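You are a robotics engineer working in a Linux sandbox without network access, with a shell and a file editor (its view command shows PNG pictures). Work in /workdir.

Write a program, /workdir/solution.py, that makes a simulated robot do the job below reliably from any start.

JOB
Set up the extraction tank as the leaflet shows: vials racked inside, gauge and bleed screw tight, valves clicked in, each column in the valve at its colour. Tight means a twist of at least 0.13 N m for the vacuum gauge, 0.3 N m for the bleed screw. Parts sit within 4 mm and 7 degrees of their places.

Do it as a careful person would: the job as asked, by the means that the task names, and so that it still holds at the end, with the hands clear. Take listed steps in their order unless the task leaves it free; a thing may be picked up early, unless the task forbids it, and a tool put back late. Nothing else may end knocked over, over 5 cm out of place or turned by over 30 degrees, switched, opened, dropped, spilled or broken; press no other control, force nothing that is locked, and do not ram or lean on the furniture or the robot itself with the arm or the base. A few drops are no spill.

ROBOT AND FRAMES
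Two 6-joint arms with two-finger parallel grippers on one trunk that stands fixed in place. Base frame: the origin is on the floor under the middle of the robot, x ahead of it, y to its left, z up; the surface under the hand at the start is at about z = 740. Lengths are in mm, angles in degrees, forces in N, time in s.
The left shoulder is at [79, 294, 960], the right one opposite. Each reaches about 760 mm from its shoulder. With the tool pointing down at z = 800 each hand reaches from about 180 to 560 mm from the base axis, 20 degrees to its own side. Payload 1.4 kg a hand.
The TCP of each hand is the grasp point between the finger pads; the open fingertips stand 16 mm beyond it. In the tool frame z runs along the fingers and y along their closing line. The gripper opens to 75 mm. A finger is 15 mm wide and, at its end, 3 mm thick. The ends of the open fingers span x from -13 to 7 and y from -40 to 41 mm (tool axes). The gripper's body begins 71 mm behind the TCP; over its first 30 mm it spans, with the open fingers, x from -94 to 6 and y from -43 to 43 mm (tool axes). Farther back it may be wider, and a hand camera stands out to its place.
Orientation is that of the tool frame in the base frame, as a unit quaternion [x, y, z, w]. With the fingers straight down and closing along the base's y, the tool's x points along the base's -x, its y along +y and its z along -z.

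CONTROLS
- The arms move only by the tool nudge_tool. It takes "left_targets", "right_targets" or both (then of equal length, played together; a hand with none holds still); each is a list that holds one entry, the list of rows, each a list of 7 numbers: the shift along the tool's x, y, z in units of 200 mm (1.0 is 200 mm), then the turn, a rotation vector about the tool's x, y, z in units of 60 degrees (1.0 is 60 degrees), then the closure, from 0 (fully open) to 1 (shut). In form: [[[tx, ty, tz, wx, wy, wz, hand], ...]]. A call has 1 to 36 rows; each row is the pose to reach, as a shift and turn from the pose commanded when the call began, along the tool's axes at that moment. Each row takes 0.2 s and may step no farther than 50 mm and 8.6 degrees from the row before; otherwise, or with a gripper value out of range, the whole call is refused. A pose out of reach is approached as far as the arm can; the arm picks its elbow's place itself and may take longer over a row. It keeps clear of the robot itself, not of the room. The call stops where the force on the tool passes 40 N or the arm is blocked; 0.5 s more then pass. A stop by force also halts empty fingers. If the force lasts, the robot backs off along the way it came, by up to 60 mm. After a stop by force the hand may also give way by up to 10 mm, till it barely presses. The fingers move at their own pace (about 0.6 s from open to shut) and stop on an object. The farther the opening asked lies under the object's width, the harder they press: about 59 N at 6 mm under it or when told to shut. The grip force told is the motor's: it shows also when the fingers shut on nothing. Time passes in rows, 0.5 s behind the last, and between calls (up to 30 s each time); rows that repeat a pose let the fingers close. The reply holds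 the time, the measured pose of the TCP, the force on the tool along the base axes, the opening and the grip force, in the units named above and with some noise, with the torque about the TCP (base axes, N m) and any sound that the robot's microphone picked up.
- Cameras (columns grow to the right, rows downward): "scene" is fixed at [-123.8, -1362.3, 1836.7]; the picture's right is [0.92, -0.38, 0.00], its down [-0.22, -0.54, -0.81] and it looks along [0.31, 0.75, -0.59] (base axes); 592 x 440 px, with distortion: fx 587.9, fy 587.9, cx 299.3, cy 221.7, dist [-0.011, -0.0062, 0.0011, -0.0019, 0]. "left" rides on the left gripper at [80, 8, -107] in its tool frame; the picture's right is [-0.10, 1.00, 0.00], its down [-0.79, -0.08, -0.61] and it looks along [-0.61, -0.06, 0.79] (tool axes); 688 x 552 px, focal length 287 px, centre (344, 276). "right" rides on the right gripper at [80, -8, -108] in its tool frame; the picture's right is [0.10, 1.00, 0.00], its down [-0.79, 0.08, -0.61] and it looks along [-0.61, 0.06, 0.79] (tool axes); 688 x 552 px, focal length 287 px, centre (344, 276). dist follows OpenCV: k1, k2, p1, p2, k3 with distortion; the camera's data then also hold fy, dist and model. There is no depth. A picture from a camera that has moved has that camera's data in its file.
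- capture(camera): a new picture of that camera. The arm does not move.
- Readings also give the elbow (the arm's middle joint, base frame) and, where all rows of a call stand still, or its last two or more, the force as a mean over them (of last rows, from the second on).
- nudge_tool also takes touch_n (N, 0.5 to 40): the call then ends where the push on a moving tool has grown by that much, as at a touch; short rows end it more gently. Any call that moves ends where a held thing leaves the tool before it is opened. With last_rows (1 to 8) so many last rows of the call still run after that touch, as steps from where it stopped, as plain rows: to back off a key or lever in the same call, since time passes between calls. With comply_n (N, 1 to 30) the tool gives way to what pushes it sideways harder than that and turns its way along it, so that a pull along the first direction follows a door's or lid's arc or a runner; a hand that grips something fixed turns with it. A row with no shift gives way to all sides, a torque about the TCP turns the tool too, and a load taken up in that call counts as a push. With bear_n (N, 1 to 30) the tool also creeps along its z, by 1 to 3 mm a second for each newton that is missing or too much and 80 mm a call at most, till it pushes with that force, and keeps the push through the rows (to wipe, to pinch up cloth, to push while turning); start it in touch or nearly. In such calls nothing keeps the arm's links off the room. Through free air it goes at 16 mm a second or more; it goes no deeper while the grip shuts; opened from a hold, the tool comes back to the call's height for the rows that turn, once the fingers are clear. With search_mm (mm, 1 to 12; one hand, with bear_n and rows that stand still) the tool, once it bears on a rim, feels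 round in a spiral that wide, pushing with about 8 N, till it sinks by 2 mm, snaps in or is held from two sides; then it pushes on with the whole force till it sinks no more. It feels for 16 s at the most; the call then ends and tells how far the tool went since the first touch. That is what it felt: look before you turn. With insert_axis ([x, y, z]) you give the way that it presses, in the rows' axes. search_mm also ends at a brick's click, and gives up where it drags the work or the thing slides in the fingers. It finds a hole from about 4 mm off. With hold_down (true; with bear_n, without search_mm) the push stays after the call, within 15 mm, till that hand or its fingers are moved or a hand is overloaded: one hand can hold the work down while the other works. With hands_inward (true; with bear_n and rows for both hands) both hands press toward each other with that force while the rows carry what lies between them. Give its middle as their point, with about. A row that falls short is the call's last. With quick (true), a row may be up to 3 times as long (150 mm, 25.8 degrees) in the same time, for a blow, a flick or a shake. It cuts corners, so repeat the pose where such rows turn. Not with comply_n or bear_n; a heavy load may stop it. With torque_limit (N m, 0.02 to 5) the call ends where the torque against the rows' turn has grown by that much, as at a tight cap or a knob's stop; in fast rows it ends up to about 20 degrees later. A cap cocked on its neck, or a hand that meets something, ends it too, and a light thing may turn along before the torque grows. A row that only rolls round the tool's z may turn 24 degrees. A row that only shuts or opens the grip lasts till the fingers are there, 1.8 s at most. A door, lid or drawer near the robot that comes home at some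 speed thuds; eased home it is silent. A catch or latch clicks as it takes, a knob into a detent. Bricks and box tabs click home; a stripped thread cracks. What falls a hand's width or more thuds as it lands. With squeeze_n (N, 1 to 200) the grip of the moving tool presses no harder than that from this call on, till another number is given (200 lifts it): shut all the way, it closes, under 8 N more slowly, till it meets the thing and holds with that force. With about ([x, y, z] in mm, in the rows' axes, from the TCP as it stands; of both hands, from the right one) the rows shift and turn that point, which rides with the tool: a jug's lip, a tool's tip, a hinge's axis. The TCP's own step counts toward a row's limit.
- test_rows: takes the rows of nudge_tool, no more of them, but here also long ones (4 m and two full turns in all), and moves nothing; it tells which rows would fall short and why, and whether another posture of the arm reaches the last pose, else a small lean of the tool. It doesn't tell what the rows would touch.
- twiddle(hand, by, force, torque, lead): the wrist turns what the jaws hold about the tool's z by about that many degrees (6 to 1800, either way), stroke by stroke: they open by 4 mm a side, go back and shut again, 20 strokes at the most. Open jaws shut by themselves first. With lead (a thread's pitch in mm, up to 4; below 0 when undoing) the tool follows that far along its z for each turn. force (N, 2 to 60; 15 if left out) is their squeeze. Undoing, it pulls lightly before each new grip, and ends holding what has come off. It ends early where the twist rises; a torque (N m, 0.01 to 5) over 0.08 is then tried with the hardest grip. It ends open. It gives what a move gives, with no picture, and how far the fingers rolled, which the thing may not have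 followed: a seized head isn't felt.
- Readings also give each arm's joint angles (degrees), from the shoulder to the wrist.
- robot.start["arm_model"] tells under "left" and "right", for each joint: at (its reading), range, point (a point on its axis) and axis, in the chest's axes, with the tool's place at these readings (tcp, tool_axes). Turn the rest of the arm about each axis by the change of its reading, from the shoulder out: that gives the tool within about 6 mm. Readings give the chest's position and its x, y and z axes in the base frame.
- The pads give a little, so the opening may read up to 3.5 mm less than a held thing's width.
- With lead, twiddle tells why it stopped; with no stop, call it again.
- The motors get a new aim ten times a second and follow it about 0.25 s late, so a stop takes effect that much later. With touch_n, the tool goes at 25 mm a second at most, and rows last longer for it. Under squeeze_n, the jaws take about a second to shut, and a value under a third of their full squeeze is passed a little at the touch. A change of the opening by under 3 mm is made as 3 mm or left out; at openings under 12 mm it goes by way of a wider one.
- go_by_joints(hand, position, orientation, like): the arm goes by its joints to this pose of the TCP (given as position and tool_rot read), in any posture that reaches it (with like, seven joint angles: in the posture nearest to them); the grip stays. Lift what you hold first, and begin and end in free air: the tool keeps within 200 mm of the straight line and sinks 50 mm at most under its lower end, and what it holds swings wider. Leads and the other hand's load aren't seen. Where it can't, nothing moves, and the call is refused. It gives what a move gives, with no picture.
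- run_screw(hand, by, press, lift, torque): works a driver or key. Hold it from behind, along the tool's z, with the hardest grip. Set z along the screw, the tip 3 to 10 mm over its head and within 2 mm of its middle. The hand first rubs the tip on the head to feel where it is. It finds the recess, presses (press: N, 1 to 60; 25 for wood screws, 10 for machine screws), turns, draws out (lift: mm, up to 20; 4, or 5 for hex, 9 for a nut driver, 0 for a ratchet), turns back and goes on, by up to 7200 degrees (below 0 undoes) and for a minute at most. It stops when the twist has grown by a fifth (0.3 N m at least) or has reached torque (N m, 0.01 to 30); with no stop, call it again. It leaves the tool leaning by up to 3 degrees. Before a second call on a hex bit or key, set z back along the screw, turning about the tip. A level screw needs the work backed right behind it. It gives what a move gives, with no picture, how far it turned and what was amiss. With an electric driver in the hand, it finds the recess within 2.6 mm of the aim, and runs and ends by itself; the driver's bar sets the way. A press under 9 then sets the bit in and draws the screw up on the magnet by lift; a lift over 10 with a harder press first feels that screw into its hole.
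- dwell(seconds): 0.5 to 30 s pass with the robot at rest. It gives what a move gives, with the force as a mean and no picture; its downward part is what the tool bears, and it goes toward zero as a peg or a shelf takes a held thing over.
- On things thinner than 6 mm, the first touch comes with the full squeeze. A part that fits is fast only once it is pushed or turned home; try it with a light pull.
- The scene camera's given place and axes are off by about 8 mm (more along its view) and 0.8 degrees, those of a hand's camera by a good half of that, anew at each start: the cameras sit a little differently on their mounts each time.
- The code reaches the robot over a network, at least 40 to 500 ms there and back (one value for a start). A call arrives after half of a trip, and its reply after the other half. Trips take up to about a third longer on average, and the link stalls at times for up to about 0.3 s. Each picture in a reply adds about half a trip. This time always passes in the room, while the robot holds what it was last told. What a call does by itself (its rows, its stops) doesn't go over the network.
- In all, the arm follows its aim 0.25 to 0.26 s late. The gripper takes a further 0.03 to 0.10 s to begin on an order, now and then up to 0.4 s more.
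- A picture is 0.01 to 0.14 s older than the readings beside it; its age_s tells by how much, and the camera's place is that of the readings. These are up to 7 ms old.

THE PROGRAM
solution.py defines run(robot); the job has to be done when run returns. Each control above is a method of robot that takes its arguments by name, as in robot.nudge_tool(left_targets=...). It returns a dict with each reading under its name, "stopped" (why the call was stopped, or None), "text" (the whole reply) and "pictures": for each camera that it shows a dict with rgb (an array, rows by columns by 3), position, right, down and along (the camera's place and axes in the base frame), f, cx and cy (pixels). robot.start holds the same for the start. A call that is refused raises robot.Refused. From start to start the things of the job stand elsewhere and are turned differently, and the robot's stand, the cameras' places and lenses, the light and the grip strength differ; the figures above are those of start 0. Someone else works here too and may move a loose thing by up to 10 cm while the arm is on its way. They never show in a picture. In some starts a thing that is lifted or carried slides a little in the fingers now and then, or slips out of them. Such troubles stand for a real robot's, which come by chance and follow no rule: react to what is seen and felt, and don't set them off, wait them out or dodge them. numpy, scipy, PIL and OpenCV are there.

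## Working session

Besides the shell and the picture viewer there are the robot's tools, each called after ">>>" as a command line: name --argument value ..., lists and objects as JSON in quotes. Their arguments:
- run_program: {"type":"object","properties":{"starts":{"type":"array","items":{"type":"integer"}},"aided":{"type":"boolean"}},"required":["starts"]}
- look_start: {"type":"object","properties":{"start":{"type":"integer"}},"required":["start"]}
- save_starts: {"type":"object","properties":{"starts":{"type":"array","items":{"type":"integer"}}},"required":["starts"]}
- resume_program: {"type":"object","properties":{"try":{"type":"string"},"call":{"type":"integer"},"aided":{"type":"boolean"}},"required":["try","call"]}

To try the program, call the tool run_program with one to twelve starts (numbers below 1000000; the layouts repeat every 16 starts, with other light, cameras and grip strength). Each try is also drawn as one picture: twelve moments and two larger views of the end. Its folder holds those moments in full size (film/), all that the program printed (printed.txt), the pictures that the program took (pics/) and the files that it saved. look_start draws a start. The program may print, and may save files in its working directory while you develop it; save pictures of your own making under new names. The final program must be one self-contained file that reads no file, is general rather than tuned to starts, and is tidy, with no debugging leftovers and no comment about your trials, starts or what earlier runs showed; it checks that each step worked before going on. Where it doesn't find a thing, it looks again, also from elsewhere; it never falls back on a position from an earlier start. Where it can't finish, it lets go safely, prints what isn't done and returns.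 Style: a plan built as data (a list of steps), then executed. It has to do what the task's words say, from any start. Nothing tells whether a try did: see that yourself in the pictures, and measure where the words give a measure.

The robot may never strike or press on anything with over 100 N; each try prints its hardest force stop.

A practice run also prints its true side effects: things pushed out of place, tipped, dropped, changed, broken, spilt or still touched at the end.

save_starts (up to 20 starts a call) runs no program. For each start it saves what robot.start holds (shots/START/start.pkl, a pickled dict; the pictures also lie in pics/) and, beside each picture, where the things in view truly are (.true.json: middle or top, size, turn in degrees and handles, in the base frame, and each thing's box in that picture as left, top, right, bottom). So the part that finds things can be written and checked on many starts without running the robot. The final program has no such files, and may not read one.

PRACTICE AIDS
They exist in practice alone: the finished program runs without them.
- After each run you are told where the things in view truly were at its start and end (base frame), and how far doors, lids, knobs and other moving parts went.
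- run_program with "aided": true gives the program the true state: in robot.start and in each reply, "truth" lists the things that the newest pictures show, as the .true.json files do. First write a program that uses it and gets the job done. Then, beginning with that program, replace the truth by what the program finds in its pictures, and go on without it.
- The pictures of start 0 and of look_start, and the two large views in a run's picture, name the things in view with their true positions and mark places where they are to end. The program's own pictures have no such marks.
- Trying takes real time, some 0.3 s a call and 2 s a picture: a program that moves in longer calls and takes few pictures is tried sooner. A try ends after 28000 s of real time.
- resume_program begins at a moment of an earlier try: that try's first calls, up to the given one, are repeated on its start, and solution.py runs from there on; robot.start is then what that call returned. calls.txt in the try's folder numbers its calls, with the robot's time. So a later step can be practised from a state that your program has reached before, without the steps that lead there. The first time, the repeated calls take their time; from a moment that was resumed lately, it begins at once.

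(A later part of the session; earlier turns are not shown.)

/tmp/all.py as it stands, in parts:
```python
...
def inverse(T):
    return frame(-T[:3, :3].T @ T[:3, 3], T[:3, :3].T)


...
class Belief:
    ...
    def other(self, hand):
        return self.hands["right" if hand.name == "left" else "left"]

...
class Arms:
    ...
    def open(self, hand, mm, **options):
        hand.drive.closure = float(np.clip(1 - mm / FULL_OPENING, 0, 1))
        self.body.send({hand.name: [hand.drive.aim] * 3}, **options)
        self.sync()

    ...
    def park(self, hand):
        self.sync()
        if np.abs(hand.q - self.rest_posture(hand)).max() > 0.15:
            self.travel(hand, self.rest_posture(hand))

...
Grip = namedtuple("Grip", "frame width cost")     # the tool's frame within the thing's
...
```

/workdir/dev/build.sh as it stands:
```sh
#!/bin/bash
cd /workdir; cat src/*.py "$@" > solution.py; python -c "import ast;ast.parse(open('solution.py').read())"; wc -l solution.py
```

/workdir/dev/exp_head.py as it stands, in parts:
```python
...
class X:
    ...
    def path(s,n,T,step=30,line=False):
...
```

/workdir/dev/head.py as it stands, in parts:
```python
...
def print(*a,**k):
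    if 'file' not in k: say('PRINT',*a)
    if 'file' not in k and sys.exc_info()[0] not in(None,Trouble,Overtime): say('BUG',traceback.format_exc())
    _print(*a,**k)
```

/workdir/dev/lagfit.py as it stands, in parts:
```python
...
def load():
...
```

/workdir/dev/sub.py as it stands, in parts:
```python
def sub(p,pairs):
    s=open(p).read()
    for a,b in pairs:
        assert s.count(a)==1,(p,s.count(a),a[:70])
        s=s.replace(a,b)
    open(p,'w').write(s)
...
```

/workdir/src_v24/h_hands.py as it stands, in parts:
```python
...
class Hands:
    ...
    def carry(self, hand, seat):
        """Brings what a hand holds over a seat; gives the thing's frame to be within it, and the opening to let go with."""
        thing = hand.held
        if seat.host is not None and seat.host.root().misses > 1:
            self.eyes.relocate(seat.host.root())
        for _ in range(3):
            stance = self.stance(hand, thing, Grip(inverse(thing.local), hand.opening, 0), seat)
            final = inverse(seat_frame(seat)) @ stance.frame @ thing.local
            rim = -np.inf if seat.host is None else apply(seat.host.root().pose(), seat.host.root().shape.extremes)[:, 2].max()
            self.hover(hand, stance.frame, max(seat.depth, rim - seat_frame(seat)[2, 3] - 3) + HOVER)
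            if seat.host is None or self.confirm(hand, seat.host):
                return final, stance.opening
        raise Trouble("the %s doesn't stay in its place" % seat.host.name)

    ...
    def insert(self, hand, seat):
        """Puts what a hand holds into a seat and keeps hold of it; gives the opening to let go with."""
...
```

View /workdir/v/a.png

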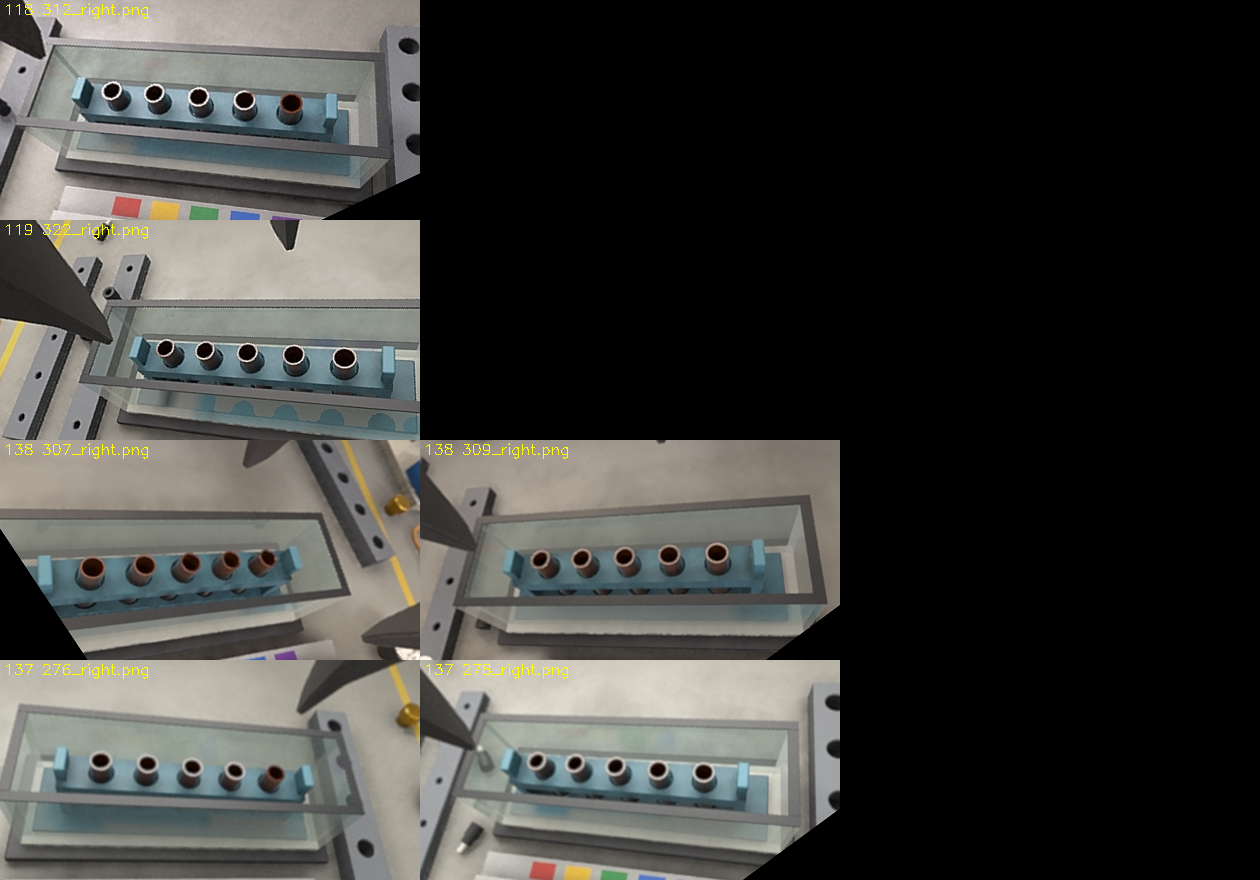

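```bash
cd /workdir; export OPENBLAS_NUM_THREADS=1; python - <<'E'
import glob,json,os,cv2,numpy as np
d='runs/027_start120/pics/'
fs=sorted((f for f in glob.glob(d+'*.png') if 92<=int(os.path.basename(f).split('_')[0])<=140),key=lambda f:int(os.path.basename(f).split('_')[0]))
t=[]
for f in fs[:16]:
    c=json.load(open(f[:-4]+'.json'))
    print(os.path.basename(f),np.round(c['position']),np.round(c['along'],2))
    im=cv2.resize(cv2.imread(f)[::-1,::-1],(344,276)).copy(); cv2.putText(im,os.path.basename(f),(3,14),0,.5,(0,255,255),1); t.append(im)
while len(t)%4: t.append(t[0]*0)
cv2.imwrite('v/a.png',np.vstack([np.hstack(t[i:i+4]) for i in range(0,len(t),4)]))
E
sed -n 1,240p src/g_grips.py
```

```text
093_right.png [364.  99. 958.] [ 0.06  0.1  -0.99]
098_left.png [414.  53. 949.] [ 0.82 -0.   -0.58]
101_right.png [ 442. -222.  958.] [ 0.79  0.17 -0.59]
115_left.png [326.  65. 947.] [ 0.81 -0.1  -0.58]
116_right.png [ 326. -216.  957.] [ 0.8   0.08 -0.59]
120_right.png [ 254. -177.  944.] [-0.01  0.79 -0.62]
125_right.png [ 256. -179.  922.] [-0.01  0.79 -0.62]
129_left.png [ 457.   98. 1012.] [-0.25 -0.76 -0.59]
131_left.png [ 338.   51. 1027.] [ 0.43 -0.58 -0.69]
134_left.png [ 274.  -57. 1025.] [ 0.76  0.06 -0.65]
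136_left.png [ 469.  141. 1019.] [-0.15 -0.8  -0.59]
138_left.png [ 365.   83. 1029.] [ 0.49 -0.52 -0.7 ]

# ---------------------------------------------------------------- choosing grips

Grip = namedtuple("Grip", "frame width cost")     # the tool's frame within the thing's
Stance = namedtuple("Stance", "cost frame opening")

HOVER = 14.0                                      # how far over its seat's mouth a thing is held for a last look
TIPS, PADS = (1, 0, 11.5), (-1, 0, 7)             # points between the fingers that a thing's axis may pass through
BULGES = [(-90, 0, -71), (80, 0, -107)]           # the back of the gripper, and the camera
ROUND_GRIPS = {"vial": [59, 45], "valve": [25.5], "gauge": [25], "screw": [20.5], **dict.fromkeys(COLOURS, [60, 45, 32])}
PITCHES = [-135, -120, -105, -90, -75, -60, -45, -38, -30, -15, 0, 15, 30, 45, 55, 65, 75, 82, 90, 105, 120, 135, 142]
LONG_GRIPS = {"rack": (48, 28.0, PADS), "lid": (20.5, 30.2, TIPS)}
TABS = [(-96, 0, 61), (96, 0, 61)]                # the rack's handles, for where no finger fits beside it


@lru_cache(maxsize=None)
def grips(kind):
    """The ways to hold a kind of thing."""
    shape, found = SHAPES[kind], []
    if kind in LONG_GRIPS:
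        height, width, pinch = LONG_GRIPS[kind]
        for yaw, pitch in product((0, 180), (-15, 0, 12, 24)):
            found += [Grip(tool([x, 0, height], yaw, pitch) @ frame(np.negative(pinch)), width, abs(x) / 12 + abs(pitch) / 25)
                      for x in (-34, -17, 0, 17, 34)]
            found += [Grip(tool(tab, yaw + 90, pitch) @ frame(np.negative(TIPS)), 7.4, 18 + abs(pitch) / 25)
                      for tab in TABS if kind == "rack"]
        return found
    for rank, height in enumerate(ROUND_GRIPS[kind]):
        width = 2 * max(radius for _, _, radius, low, high in shape.rods if low <= height <= high)
        for pitch in PITCHES + [-165, -150, 150, 165, 180] * (kind in THREADS):
            for pinch in (PADS, TIPS):
                T = tool([0, 0, height], 0, pitch) @ frame(np.negative(pinch))
                snag = -gripper(round(width), 1).distance(apply(inverse(T), shape.cloud)).min()
                end_on = kind == "valve" and -60 < pitch < -20           # the camera would look down its axis
                if snag < 2.6:
                    found.append(Grip(T, width, abs(pitch - 15) / 70 + (pinch is TIPS) + 0.3 * rank + 2.5 * (snag > 1) + 3 * end_on))
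    if kind == "valve":                           # end to end, for one that lies where no finger fits beside it
        lying = frame(shape.centre, turn([0, -np.pi / 2, 0]))
        found += [Grip(lying @ tool([0, 0, 0], yaw, pitch) @ frame(np.negative(TIPS)), 2 * shape.half[2], 3 + abs(pitch) / 40)
                  for yaw in (-90, 90) for pitch in (-30, -15, 0, 15, 30, 45)]
    return found


def tilt_of(T):
    """By how many degrees a tool frame is off pointing straight down."""
    return np.degrees(np.arccos(np.clip(-T[2, 2], -1, 1)))


def lift_of(thing):
    return max(0.0, thing.sunk_to - thing.pose()[2, 3]) + 28


def alike(thing, T):
    """Frames in which a thing would look the same as in a given one."""
    if thing.big:
        return [T]
    axis, height = T[:3, 2], ROUND_GRIPS[thing.kind][0]
    if abs(axis[2]) > 0.985:
        R = np.diag([1.0, np.sign(axis[2]), np.sign(axis[2])])
        return [frame(T[:3, 3] + height * (axis - R[:, 2]), spin(angle) @ R) for angle in range(0, 360, 15)]
    level = unit(cross(UP, axis))
    R = np.c_[cross(level, axis), level, axis]
    return [frame(T[:3, 3], R @ spin(angle)) for angle in (0, 180, 13, -13, 167, 193, 25, -25, 155, 205)]


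# Ways to straddle a thing: cost, room at each finger, a shift across and along it, a turn and a lean.
STRADDLES = [(0, 7, 0, 0, 0, 0), (1.2, 4.5, 0, 0, 0, 0), (2.2, 2.5, 0, 0, 0, 0)]
SKEW_STRADDLES = sorted(STRADDLES + [(2.4 + 0.5 * abs(across) + 0.2 * abs(along) + 0.05 * abs(degrees), 4, across, along, degrees, 0)
                                     for across in (0, -2, 2, -4.5, 4.5, -7, 7) for along in (0, -4, 4) for degrees in (0, -20, 20)])
WIDE_STRADDLES = [(0, 11, 0, 0, 0, 0), (0.8, 7, 0, 0, 0, 0), (2.2, 4.5, 0, 0, 0, 0), (3.6, 2.5, 0, 0, 0, 0)]
LEANING_STRADDLES = STRADDLES + [(2.4 + 0.3 * abs(lean), 6, 0, 0, 0, lean) for lean in (-7, 7, -12, 12, -17, 17)]


class Stances:
    """Rates how a hand can come straight down to take up, or to put down, a thing that has a frame."""

    def __init__(self, room, thing, T, rise, taking, tight=0.0):
        self.room, self.hand, self.frames, self.rise = room, room.hand, alike(thing, T), rise
        self.tight = tight                        # the least clearance that will do
        self.care = 1 if taking else 2
        self.widest = 0 if thing.big else 2 * thing.shape.rods[:, 2].max()
        self.straddles, self.skews = WIDE_STRADDLES if taking and thing.is_tippy() else STRADDLES, [0]
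        if taking and (thing.big or abs(T[2, 2]) < 0.3):
            self.straddles = LEANING_STRADDLES if thing.big else SKEW_STRADDLES
            self.skews += [-28, 28] * (thing.kind == "valve")            # for more reach; the pads turn it square
        self.watched = not (taking or thing.big) and rise < 30 and T[2, 2] > 0.9
        self.reached, self.rated = {}, {}

    def awkwardness(self, T, q, leeway):
        tilt, bend, elbow = tilt_of(T), abs(np.degrees(q[4]) - 90), np.degrees(q[2] - self.hand.chain.low[2])
        snagging = sum(np.exp(-(((T - S) / [1.2, 1.2, 1.2, 40]) ** 2).sum()) for S in self.room.snags)
        return (self.care * (max(0, tilt - 30) / 25 + max(0, tilt - 56) / 6 + max(0, 30 - elbow) / 7)
                + 6 * abs(T[2, 1]) + 20 * max(0, abs(T[2, 1]) - 0.27) + 4 * (self.care - 1) * max(0, T[2, 0] - 0.35)
                + max(0, 14 - leeway) / 5 + bend / 100 + max(0, bend - 38) ** 2 / 200 + 0.25 * abs(q[5]) + 4 * snagging)

    def is_blind(self, T):
        """Whether something hides a shallow seat from the camera of a hand that hovers over a frame."""
        eye, mouth = apply(T, self.hand.camera.local[:3, 3]) + self.rise * UP, self.frames[0][:3, 3] + (self.rise - HOVER + 4) * UP
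        return self.watched and self.room.distance(np.linspace(eye, mouth, 24)[:-2]) < 2

    def reachable(self, grip, near=None):
        """The tool frames in reach for a grip, each with what its posture costs."""
        if id(grip) not in self.reached:
            options = []
            for T, skew in product((T @ grip.frame for T in self.frames), self.skews):
                T = turned(T, apply(T, TIPS), skew) if skew else T
                in_the_open = T[2, 2] < 0.1 and apply(T, BULGES)[:, 2].min() > BENCH
                low = self.hand.solve(T, False) if in_the_open else None
                high = None if low is None else self.hand.solve(shifted(T, self.rise * UP), False)
                leeway = 0 if high is None else min(self.hand.leeway(low), self.hand.leeway(high))
                if leeway > 1:
                    way = 0 if near is None else np.abs(high - near).max()
                    options.append((self.awkwardness(T, low, leeway) + 2 * way + abs(skew) / 4 + 2.5 * self.is_blind(T), T, skew))
            self.reached[id(grip)] = sorted(options, key=lambda option: option[0])
        return self.reached[id(grip)]

    def bound(self, grip):
        """What a grip costs here at least."""
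        if id(grip) in self.rated:
            return self.rated[id(grip)].cost
        return self.reachable(grip)[0][0] if self.reachable(grip) else np.inf

    def best(self, grip, near=None):
        if id(grip) not in self.rated:
            best = Stance(np.inf, None, None)
            for (cost, T, skew), (extra, slack, across, along, degrees, lean) in product(self.reachable(grip, near), self.straddles):
                if cost + extra < best.cost and not (skew and extra):
                    opening, least = max(grip.width, self.widest - 1) + 2 * slack + abs(skew) / 7, 5.0
                    ahead = cross(UP, T[:3, 1])
                    S = twisted(T, np.r_[across * T[:3, 1] + along * ahead, np.radians(degrees * UP + lean * ahead)], apply(T, TIPS))
                    for z in (0, 10, 22, 36, self.rise):
                        if least > self.tight and z <= self.rise and cost + extra + 0.6 * (5 - least) < best.cost:
                            least = min(least, self.room.clearance(shifted(S, z * UP), opening))
                    total = cost + extra + 0.6 * (5 - least)
                    if least > self.tight and total < best.cost:
                        total += self.room.hazard(S, opening)
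                    q = self.hand.solve(S) if least > self.tight and total < best.cost else None
                    if q is not None and self.room.arm_room(q, opening) > 2 * self.tight:
                        trunk = self.hand.trunk_room(q, opening)
                        if trunk > 14 + 0.5 * self.tight:
                            best = min(best, Stance(total + max(0, 30 - trunk) / 7, S, opening), key=lambda stance: stance.cost)
            self.rated[id(grip)] = best
        return self.rated[id(grip)]


def nowhere(places):
    return np.zeros(len(places), bool)


class Planner:
    """Chooses the hand and the grip for a transfer, and a stop on the way where one grip won't do."""

    def __init__(self, belief, thing, tight=0.0, without=()):
        self.belief, self.thing, self.tight = belief, thing, tight
        self.rooms = [Room(belief, hand, [thing, *without], alone=True) for hand in belief.hands.values()]
        self.others = [other for other in belief.known() if other is not thing and other.root() not in belief.hands.values()]
        self.source = [Stances(room, thing, thing.pose(), lift_of(thing), True, tight) for room in self.rooms]

    def at(self, seat):
        return [Stances(room, self.thing, seat_frame(seat), seat.depth + HOVER, False, self.tight) for room in self.rooms]

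    def options(self, ends):
        """Each grip of each hand with its own cost, and what it costs at least at one end of a transfer; the cheapest first."""
        options = [(grip.cost + 3 * self.thing.failed.count((end.hand.name, id(grip))), end.bound(grip), side, grip)
                   for side, end in enumerate(ends) for grip in grips(self.thing.kind)]
        return sorted(options, key=lambda option: option[0] + option[1])

    def transfer(self, ends, others, limit=np.inf):
        """The least cost under a limit of a transfer between two places, and its hand and grip."""
        choice = None
        for own, bound, side, grip in self.options(ends):
            if own + bound >= limit:
                break
            here, there = ends[side], others[side]
            if own + bound + there.bound(grip) < limit and own + here.best(grip).cost + there.bound(grip) < limit:
                cost = own + here.best(grip).cost + there.best(grip).cost
                if cost < limit:
                    limit, choice = cost, (here.hand, grip)
        return limit, choice

    def sidelined(self, y):
        """By how much a place is too near to the sides of the job's area, where other people's things may stand."""
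        right, left = self.belief.area[:, 1]
        return np.maximum(0, 85 - np.minimum(y - right, left - y))

    def open_spots(self, keep_off):
        """Handy places on the bench with room around them."""
        (front, right), (back, left) = self.belief.area
        spots = np.array([[x, y, BENCH + 7] for x in np.arange(front + 22, back - 20, 12) for y in np.arange(right + 15, left - 10, 12)])
        free = np.min([other.shape.distance(apply(inverse(other.pose()), spots)) for other in self.others], 0)
        reach = np.min([np.linalg.norm(spots[:, :2] - room.hand.chain.points[0, :2], axis=1) for room in self.rooms], 0)
        merit = (np.minimum(free, 70) + 0.4 * np.minimum(spots[:, 0] - front, 60) - 0.15 * np.abs(reach - 330)
                 - 0.05 * np.linalg.norm(spots - self.thing.middle(), axis=1) - 0.6 * self.sidelined(spots[:, 1]))
        merit[(free < 26) | keep_off(spots[:, :2])] = -np.inf
        for _ in range(8):
            if np.isfinite(merit.max()):
                spot = spots[merit.argmax()]
                merit[np.linalg.norm(spots - spot, axis=1) < 110] = -np.inf
                yield spot

    def stops(self, keep_off, tilts):
        """Places to put the thing down, each with a surcharge: on the bench, and in empty holes."""
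        thing, seats = self.thing, []
        stands = int(thing.kind in THREADS and thing.pose()[2, 2] > -0.7)
        poses = [(0, 0)] * stands + list(product(range(0, 360, 45), tilts[stands:]))
        for spot, (yaw, tilt) in product(self.open_spots(keep_off), poses):
            R = Rotation.from_euler("ZY", (yaw, tilt), degrees=True).as_matrix()
            place = np.r_[(spot - R @ thing.shape.centre)[:2], BENCH - (thing.shape.extremes @ R[2]).min()]
            rolls_off = (1 + 2 * (thing.kind == "vial")) * abs(R[1, 2]) * max(0, 1.5 - (spot[0] - self.belief.area[0, 0]) / 80)
            extra = 2 * (thing.kind == "vial") + rolls_off + abs(wrap(tilt, 90)) / 4 + 6 * stands * (tilt > 0)
            extra += self.sidelined(spot[1]) ** 2 / 400
            seats.append((extra + norm(place - thing.middle()) / 150, Seat(None, frame(place, R), 10)))
        for holder in (other for other in self.others if other.kind == HOLDER_OF.get(thing.kind)):
            floor, mouth = HOLDERS[holder.kind]
            for x in STORES:
                top = apply(holder.pose(), [[x, 0, mouth + 10]])
                if all(other.shape.distance(apply(inverse(other.pose()), top))[0] > 12
                       for other in self.others + [thing] if other is not holder):
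                    seats.append((2.0, Seat(holder, frame([x, 0, floor]), mouth - floor, 5)))
        return sorted(seats, key=lambda pair: pair[0])

    def plan(self, seat, keep_off=nowhere, aside=False):
        """The cost, the hand, the grip and the seat of the next transfer, if there is one; with aside, of one to a stop."""
        goal = seat and self.at(seat)
        best, choice = (np.inf, None) if aside else self.transfer(self.source, goal)
        first = seat
        if best > 11 and not self.thing.big:
            best -= 4
            for extra, stop in self.stops(keep_off, (90, 105, 120) if self.thing.pose()[2, 2] < -0.7 else (90,)):
                between = self.at(stop)
                least = min(sum(self.options(goal)[0][:2]), 40) if goal else 0
                cost, leg = self.transfer(self.source, between, best - extra - least)
                if leg:
                    onward, second = self.transfer(goal, between, best - extra - cost) if goal else (0, True)
                    onward = onward if second else 40
                    if extra + cost + onward < best - 0.3:
                        best, choice, first = extra + cost + onward, leg, stop
        return choice and (best, *choice, first)
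```

View /workdir/v/a.png

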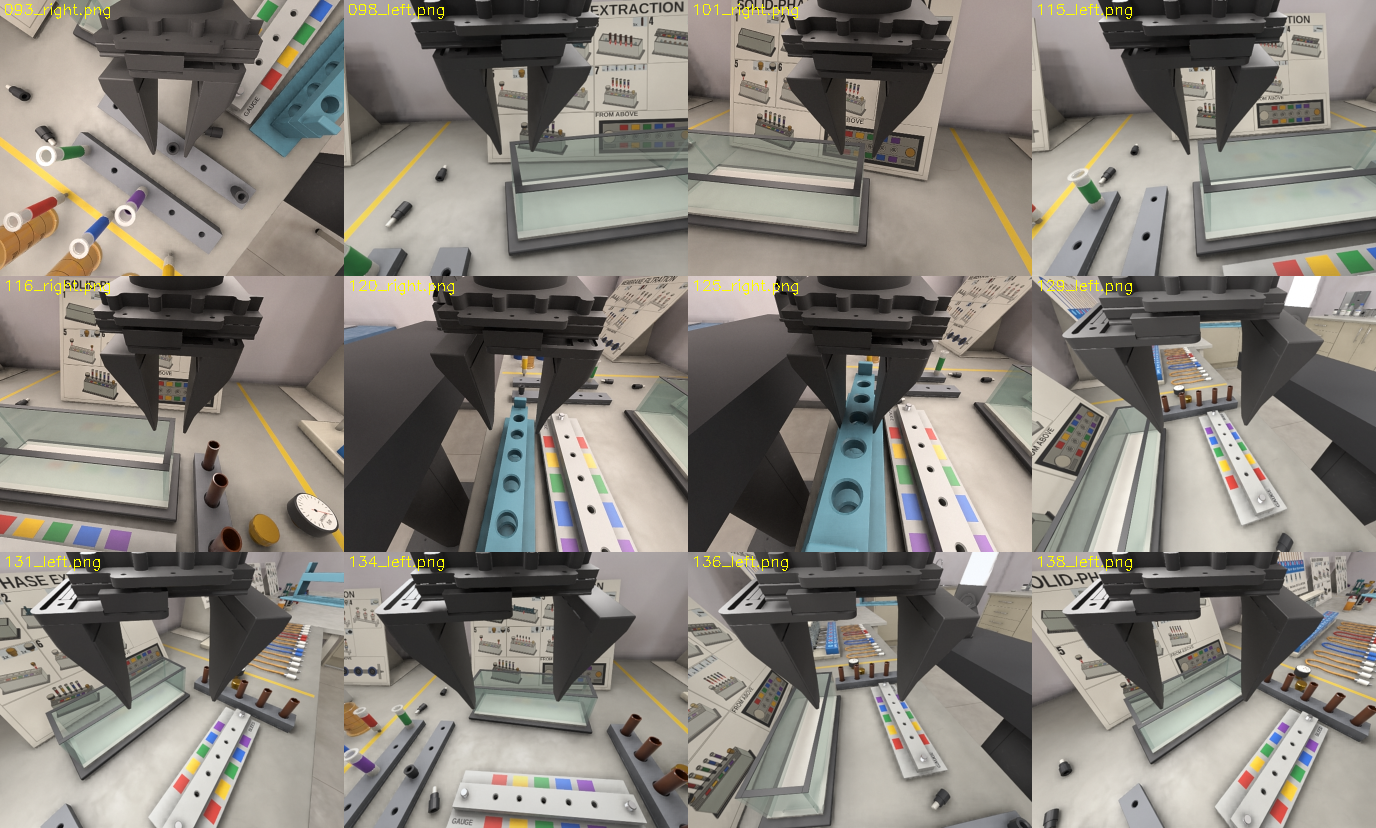

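```bash
cd /workdir; export OPENBLAS_NUM_THREADS=1; python - <<'E'
import glob,json,os,cv2,numpy as np
d='runs/027_start120/pics/'
fs=sorted((f for f in glob.glob(d+'*.png')),key=lambda f:int(os.path.basename(f).split('_')[0]))
print([os.path.basename(f)[:-4] for f in fs[:75]])
fs=[f for f in fs if 139<=int(os.path.basename(f).split('_')[0])<=175]
t=[]
for f in fs[:12]:
    c=json.load(open(f[:-4]+'.json'))
    print(os.path.basename(f),np.round(c['position']),np.round(c['along'],2), {k:v for k,v in c.items() if k in('clock','time','age_s')})
    im=cv2.resize(cv2.imread(f)[::-1,::-1],(344,276)).copy(); cv2.putText(im,os.path.basename(f),(3,14),0,.5,(0,255,255),1); t.append(im)
while len(t)%4: t.append(t[0]*0)
cv2.imwrite('v/a.png',np.vstack([np.hstack(t[i:i+4]) for i in range(0,len(t),4)]))
E
sed -n 115,135p runs/027_start120/calls.txt; grep -n "def trunk_room" -A14 src/c_sight.py; grep -n "TRUNK" src/*.py
```

```text
['000_scene', '000_left', '000_right', '004_right', '006_right', '009_right', '011_right', '014_right', '016_right', '020_left', '023_left', '025_left', '028_left', '031_left', '033_left', '036_left', '038_left', '041_left', '046_right', '052_right', '060_right', '063_right', '068_right', '073_right', '075_left', '089_right', '093_right', '098_left', '101_right', '115_left', '116_right', '120_right', '125_right', '129_left', '131_left', '134_left', '136_left', '138_left', '141_left', '144_right', '155_right', '158_right', '160_right', '162_right', '165_right', '167_right', '172_left', '174_left', '176_left', '180_right', '182_right', '184_right', '186_right', '188_right', '192_left', '194_left', '196_left', '198_left', '200_left', '204_right', '206_right', '208_right', '210_right', '212_right', '215_right', '217_right', '219_right', '221_right', '224_right',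 '228_left', '230_left', '232_left', '236_right', '238_right', '240_right']
141_left.png [ 314.  -21. 1024.] [ 0.75  0.15 -0.64] {'age_s': 0.024}
144_right.png [ 176. -401. 1124.] [ 0.69 -0.32 -0.65] {'age_s': 0.041}
155_right.png [  56.  -75. 1039.] [ 0.79  0.11 -0.6 ] {'age_s': 0.032}
158_right.png [ 133. -183. 1042.] [ 0.37  0.67 -0.64] {'age_s': 0.038}
160_right.png [ 265. -222. 1027.] [-0.34  0.74 -0.57] {'age_s': 0.045}
162_right.png [  40.  -78. 1009.] [ 0.76  0.19 -0.62] {'age_s': 0.033}
165_right.png [ 119. -183. 1009.] [ 0.27  0.71 -0.64] {'age_s': 0.042}
167_right.png [ 252. -202.  998.] [-0.42  0.71 -0.57] {'age_s': 0.047}
172_left.png [285.  61. 996.] [-0.57 -0.58 -0.59] {'age_s': 0.023}
174_left.png [ 153.   66. 1010.] [ 0.12 -0.71 -0.7 ] {'age_s': 0.036}
115 296.5 s capture
116 298.9 s nudge_tool
117 300.5 s nudge_tool
118 300.8 s capture
119 307.4 s nudge_tool
120 309.2 s nudge_tool
121 311.5 s nudge_tool
122 313.7 s nudge_tool
123 314.8 s nudge_tool
124 316.4 s nudge_tool
125 318.2 s nudge_tool
126 323.5 s nudge_tool
127 328.4 s nudge_tool
128 328.7 s capture
129 332.5 s nudge_tool
130 332.8 s capture
131 336.8 s nudge_tool
132 337.1 s capture
133 349.0 s nudge_tool
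134 349.3 s capture
135 352.7 s nudge_tool
120:    def trunk_room(self, q, opening=40):
121-        """How far the hand keeps from the robot's body, both truly and as the robot reckons."""
122-        corners = gripper(round(opening), self.side).extremes
123-        return TRUNK.distance(np.vstack([apply(T, corners) for T in (self.forward(q)[0], self.chain.forward(q)[0])])).min()
124-
125-    def state(self):
126-        key = self.q.tobytes() + self.errors.tobytes()
127-        if key != self.cache[0]:
128-            self.cache = key, self.forward(self.q)
129-        return self.cache[1]
130-
131-    def pose(self):
132-        return self.state()[0]
133-
134-    def root(self):
src/b_shapes.py:166:TRUNK = Shape(brick((-65, 158), 428, (780, 855), "black"), brick((-70, 10), 40, (855, 1500), "black"),
src/c_sight.py:123:        return TRUNK.distance(np.vstack([apply(T, corners) for T in (self.forward(q)[0], self.chain.forward(q)[0])])).min()
src/c_sight.py:265:        return [(thing.shape, thing.pose()) for thing in things if thing not in without] + [(TRUNK, np.eye(4))]
src/e_room.py:18:        solids.append((TRUNK, np.eye(4)))
```

View /workdir/v/a.png

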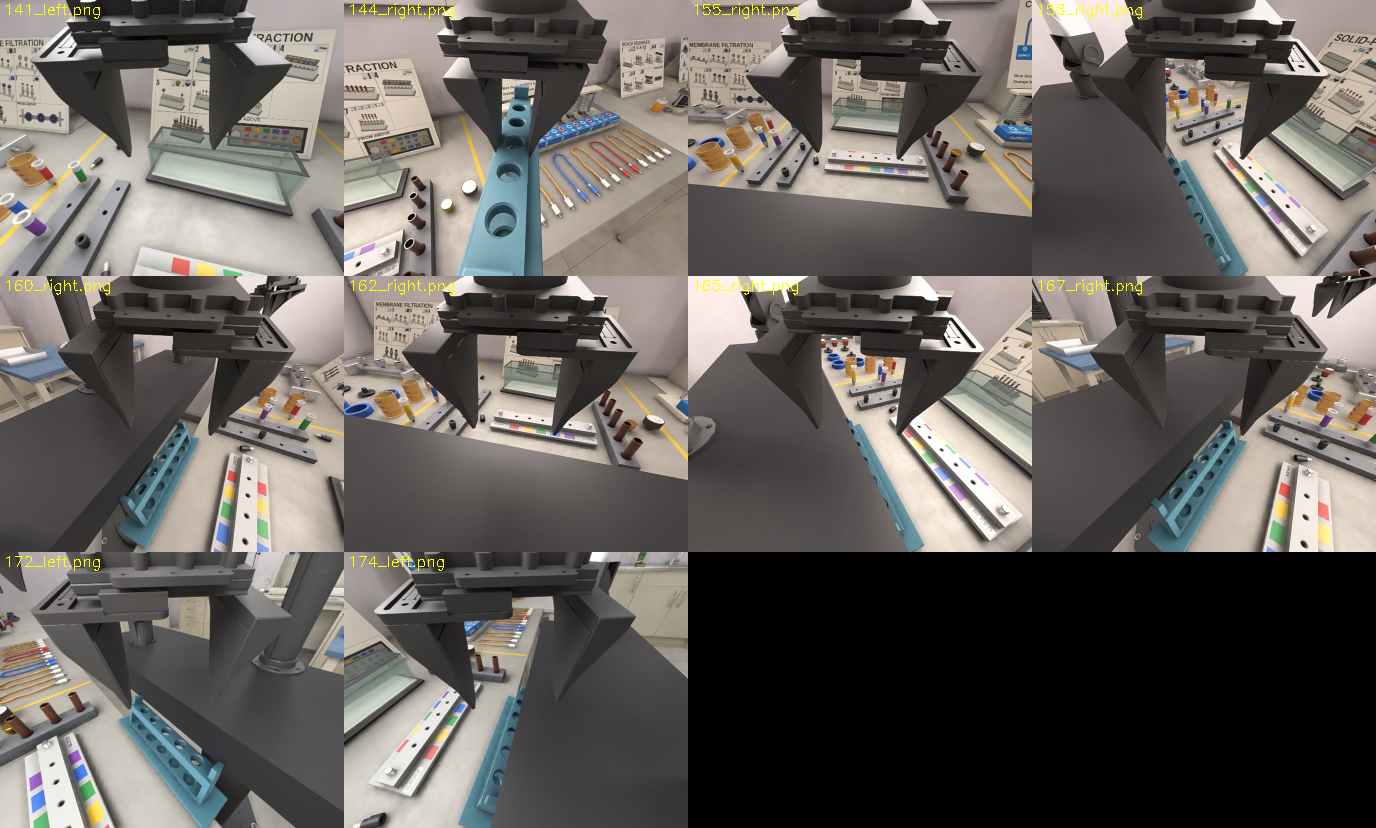

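```bash
cd /workdir; cmp solution.py old/final_v24.py && cat > solution.py <<'E'
def run(robot):
    print(robot.start["stopped"])
    print(robot.start["text"][:1500])
    robot.capture(camera="right")
    robot.capture(camera="scene")
E
```

```text
(no output)
```

>>> resume_program --try "027_start120" --call 120

```text
start 120: the program ran to its end; ended at 310 s after 2 calls; force stops 0; side effects: spe rack is still touched; picture: runs/028_start120/film.png
truly, at the start (base frame, mm): vacuum tank middle [543.0, -76.0, 788.0], turned -84.0 degrees; vial rack middle [256.0, -77.0, 775.0], turned -95.0 degrees; tank lid middle [390.0, -93.0, 758.0], turned -89.0 degrees; collection vial middle [269.0, -262.0, 778.0], turned -90.0 degrees; extraction column middle [456.0, 273.0, 775.0], turned -76.0 degrees; collection vial middle [317.0, -262.0, 778.0], turned -90.0 degrees; extraction column middle [280.0, 250.0, 775.0], turned 8.0 degrees; collection vial middle [365.0, -262.0, 778.0], turned -90.0 degrees; extraction column middle [461.0, 192.0, 781.0], turned -90.0 degrees; collection vial middle [413.0, -262.0, 778.0], turned -90.0 degrees; extraction column middle [384.0, 252.0, 775.0], turned -6.0 degrees; collection vial middle [461.0, -262.0, 778.0], turned -90.0 degrees; extraction column middle [365.0, 192.0, 781.0], turned -90.0 degrees; vacuum gauge middle [410.0, -377.0, 756.0], turned -54.0 degrees; bleed screw middle [390.0, -317.0, 753.0], turned 6.0 degrees; flow valve middle [269.0, 120.0, 762.0], turned -90.0 degrees
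truly, at the end (base frame, mm): vacuum tank middle [535.0, -71.0, 788.0], turned -96.0 degrees; vial rack middle [216.0, -112.0, 848.0], turned -86.0 degrees; tank lid middle [340.0, -92.0, 758.0], turned -90.0 degrees; collection vial middle [269.0, -262.0, 778.0], turned -90.0 degrees; extraction column middle [456.0, 273.0, 775.0], turned -76.0 degrees; collection vial middle [317.0, -262.0, 778.0], turned -90.0 degrees; extraction column middle [280.0, 250.0, 775.0], turned 8.0 degrees; collection vial middle [365.0, -262.0, 778.0], turned -90.0 degrees; extraction column middle [461.0, 192.0, 781.0], turned -90.0 degrees; collection vial middle [413.0, -262.0, 778.0], turned -90.0 degrees; extraction column middle [384.0, 252.0, 775.0], turned -6.0 degrees; collection vial middle [461.0, -262.0, 778.0], turned -90.0 degrees; extraction column middle [365.0, 192.0, 781.0], turned -90.0 degrees; vacuum gauge middle [410.0, -377.0, 756.0], turned -54.0 degrees; bleed screw middle [390.0, -317.0, 753.0], turned 6.0 degrees; flow valve middle [269.0, 119.0, 762.0], turned -90.0 degrees
None
clock: 309.2
left_position: [411.7, -1.1, 936.2]
left_tool_rot: [-0.127, 0.986, 0.024, 0.106]
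left_contact_force: [1.2, -1.5, 0.1]
left_ft_torque: [0.0, -0.03, -0.02]
left_opening: 75.1
left_grip_force: 0.1
left_joint angles: [40.1, 47.1, 0.0, 47.0, 79.7, 100.8, 54.3]
left_elbow: [223.1, 162.1, 1140.0]
right_position: [213.3, -106.8, 871.4]
right_tool_rot: [0.734, -0.674, -0.058, -0.068]
right_contact_force: [-0.6, -1.0, -1.8]
right_ft_torque: [0.04, -0.01, -0.06]
right_opening: 27.4
right_grip_force: 57.8
right_joint angles: [54.3, -1.0, 0.0, 130.2, 42.3, 84.4, -40.1]
right_elbow: [68.9, -288.0, 1223.9]
right hand out of reach, approached as far as the arm can: row 4 (row 4: the arm would meet the other arm; short by 9.0 mm and 6.0 degrees)
right joints allow a turn about the tool's z of: [0.0, -80.0]
chest position: [-0.2, -0.2, 960.2]
chest axes: [[1.0, 0.0, 0.0], [0.0, 1.0, 0.0], [0.0, 0.0, 1.0]]
```

```bash
cd /workdir; ls -t runs | head -3
```

```text
028_start120
027_start120
027_start131
```

```bash
cd /workdir; export OPENBLAS_NUM_THREADS=1; python - <<'E'
import sys; sys.path.insert(0,'dev')
from sub import sub
sub('src/h_hands.py',[("""        for _ in range(3):
            stance = self.stance(hand, thing, Grip(inverse(thing.local), hand.opening, 0), seat)
""","""        for _ in range(3):
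            self.arms.park(self.belief.other(hand))
            stance = self.stance(hand, thing, Grip(inverse(thing.local), hand.opening, 0), seat)
""")])
E
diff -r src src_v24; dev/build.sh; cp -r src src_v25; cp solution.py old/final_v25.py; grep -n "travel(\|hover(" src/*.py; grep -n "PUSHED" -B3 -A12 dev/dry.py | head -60
```

```text
diff -r src/h_hands.py src_v24/h_hands.py
158d157
<             self.arms.park(self.belief.other(hand))
2992 solution.py
src/e_room.py:152:    def travel(self, hand, goal, opening=None):
src/e_room.py:185:            self.travel(hand, self.rest_posture(hand))
src/f_eyes.py:54:                self.arms.travel(hand, q, None if hand.held else FULL_OPENING)
src/f_eyes.py:181:            self.arms.travel(seer, max(options, key=lambda option: option[0])[1], FULL_OPENING)
src/f_eyes.py:205:            self.arms.travel(hand, q, None if hand.held else FULL_OPENING)
src/h_hands.py:34:    def hover(self, hand, T, rise, opening=None):
src/h_hands.py:40:                return self.arms.travel(hand, q, opening)
src/h_hands.py:53:        self.arms.travel(hand, back)
src/h_hands.py:71:        self.hover(hand, stance.frame, over + 16, stance.opening)
src/h_hands.py:76:            self.hover(hand, stance.frame, over + 16)
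src/h_hands.py:162:            self.hover(hand, stance.frame, max(seat.depth, rim - seat_frame(seat)[2, 3] - 3) + HOVER)
src/h_hands.py:545:            self.hover(hand, self.wall_grip(hand, tank.pose(), pitches[hand]), 45, 26)
57-    B.area=area_of(B.known()); B.edge={1:297,5:303,7:305,11:302,15:304,0:239,6:241,9:243,10:252}.get(S,B.area[0,0]); B.area[0,0]=max(B.area[0,0],B.edge)
58-Eyes.survey=survey
59-exec(compile(open('/workdir/dev/head.py').read(),'/workdir/dev/head.py','exec'))
60:if os.environ.get('PUSHED'):
61-    def pushed(job):
62:        job.tank.local=shifted(job.tank.local,np.array([75,0,0.])); say('PUSHED to',job.tank.middle())
63:    PLAN.insert(int(os.environ['PUSHED']),('pushed',pushed)); del PLAN[14:]
64-class Fake:
65-    Refused=KeyError
66-    def __init__(s,st): s.start=st
67-    def __getattr__(s,n): return lambda **k:dict(text='',stopped=None)
68-for A in sys.argv[1:]:
69-    S,SEED=map(int,(A+':0').split(':')[:2])
70-    LOG=open(f'/tmp/{os.environ.get("SRC","")}dry{A}.txt','w'); _print('==',A,flush=True); execute(Fake(pickle.load(open(f'/workdir/shots/{S}/start.pkl','rb'))),PLAN[:13] if os.environ.get('FLIP') else PLAN)
```

```bash
cd /workdir; export OPENBLAS_NUM_THREADS=1; python dev/endsheet.py 027_start116:416,-224 027_start133:426,-191 027_start124:412,-138 027_start132:417,-229 027_start165:425,-191 027_start136:404,-85 027_start140:412,-139 027_start141:409,-170 027_start131:405,-20 027_start135:423,-62 027_start142:424,-177
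```

```text
(no output)
```

View /workdir/v/a.png

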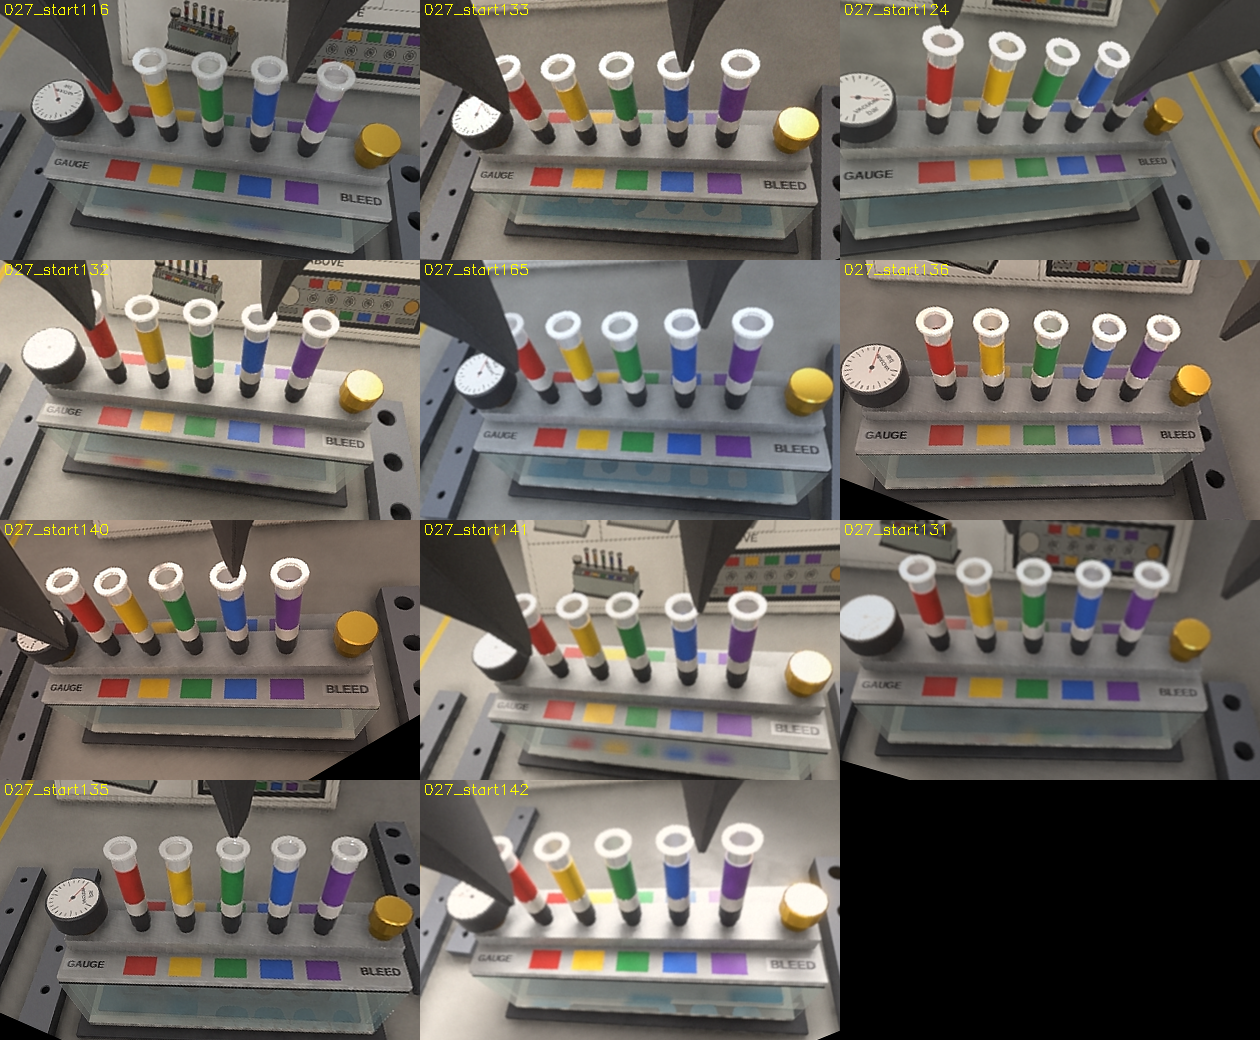

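```bash
cd /workdir/dev; export OPENBLAS_NUM_THREADS=1; (PUSHED=2 timeout 400 python dry.py 8 > /tmp/dA.txt 2>&1 &) ; timeout 400 python dry.py 9 > /tmp/dB.txt 2>&1; sleep 5; tail -n 6 /tmp/dA.txt /tmp/dB.txt; grep -c final /tmp/dry8.txt /tmp/dry9.txt; cd ..; cmp solution.py old/final_v25.py && md5sum solution.py
```

```text
==> /tmp/dA.txt <==
== 8
clock 0 pics 0 cpu 23

==> /tmp/dB.txt <==
== 9
clock 0 pics 0 cpu 78
/tmp/dry8.txt:10
/tmp/dry9.txt:19
350773ead7739c61f22f0464d9fd7cda  solution.py
```

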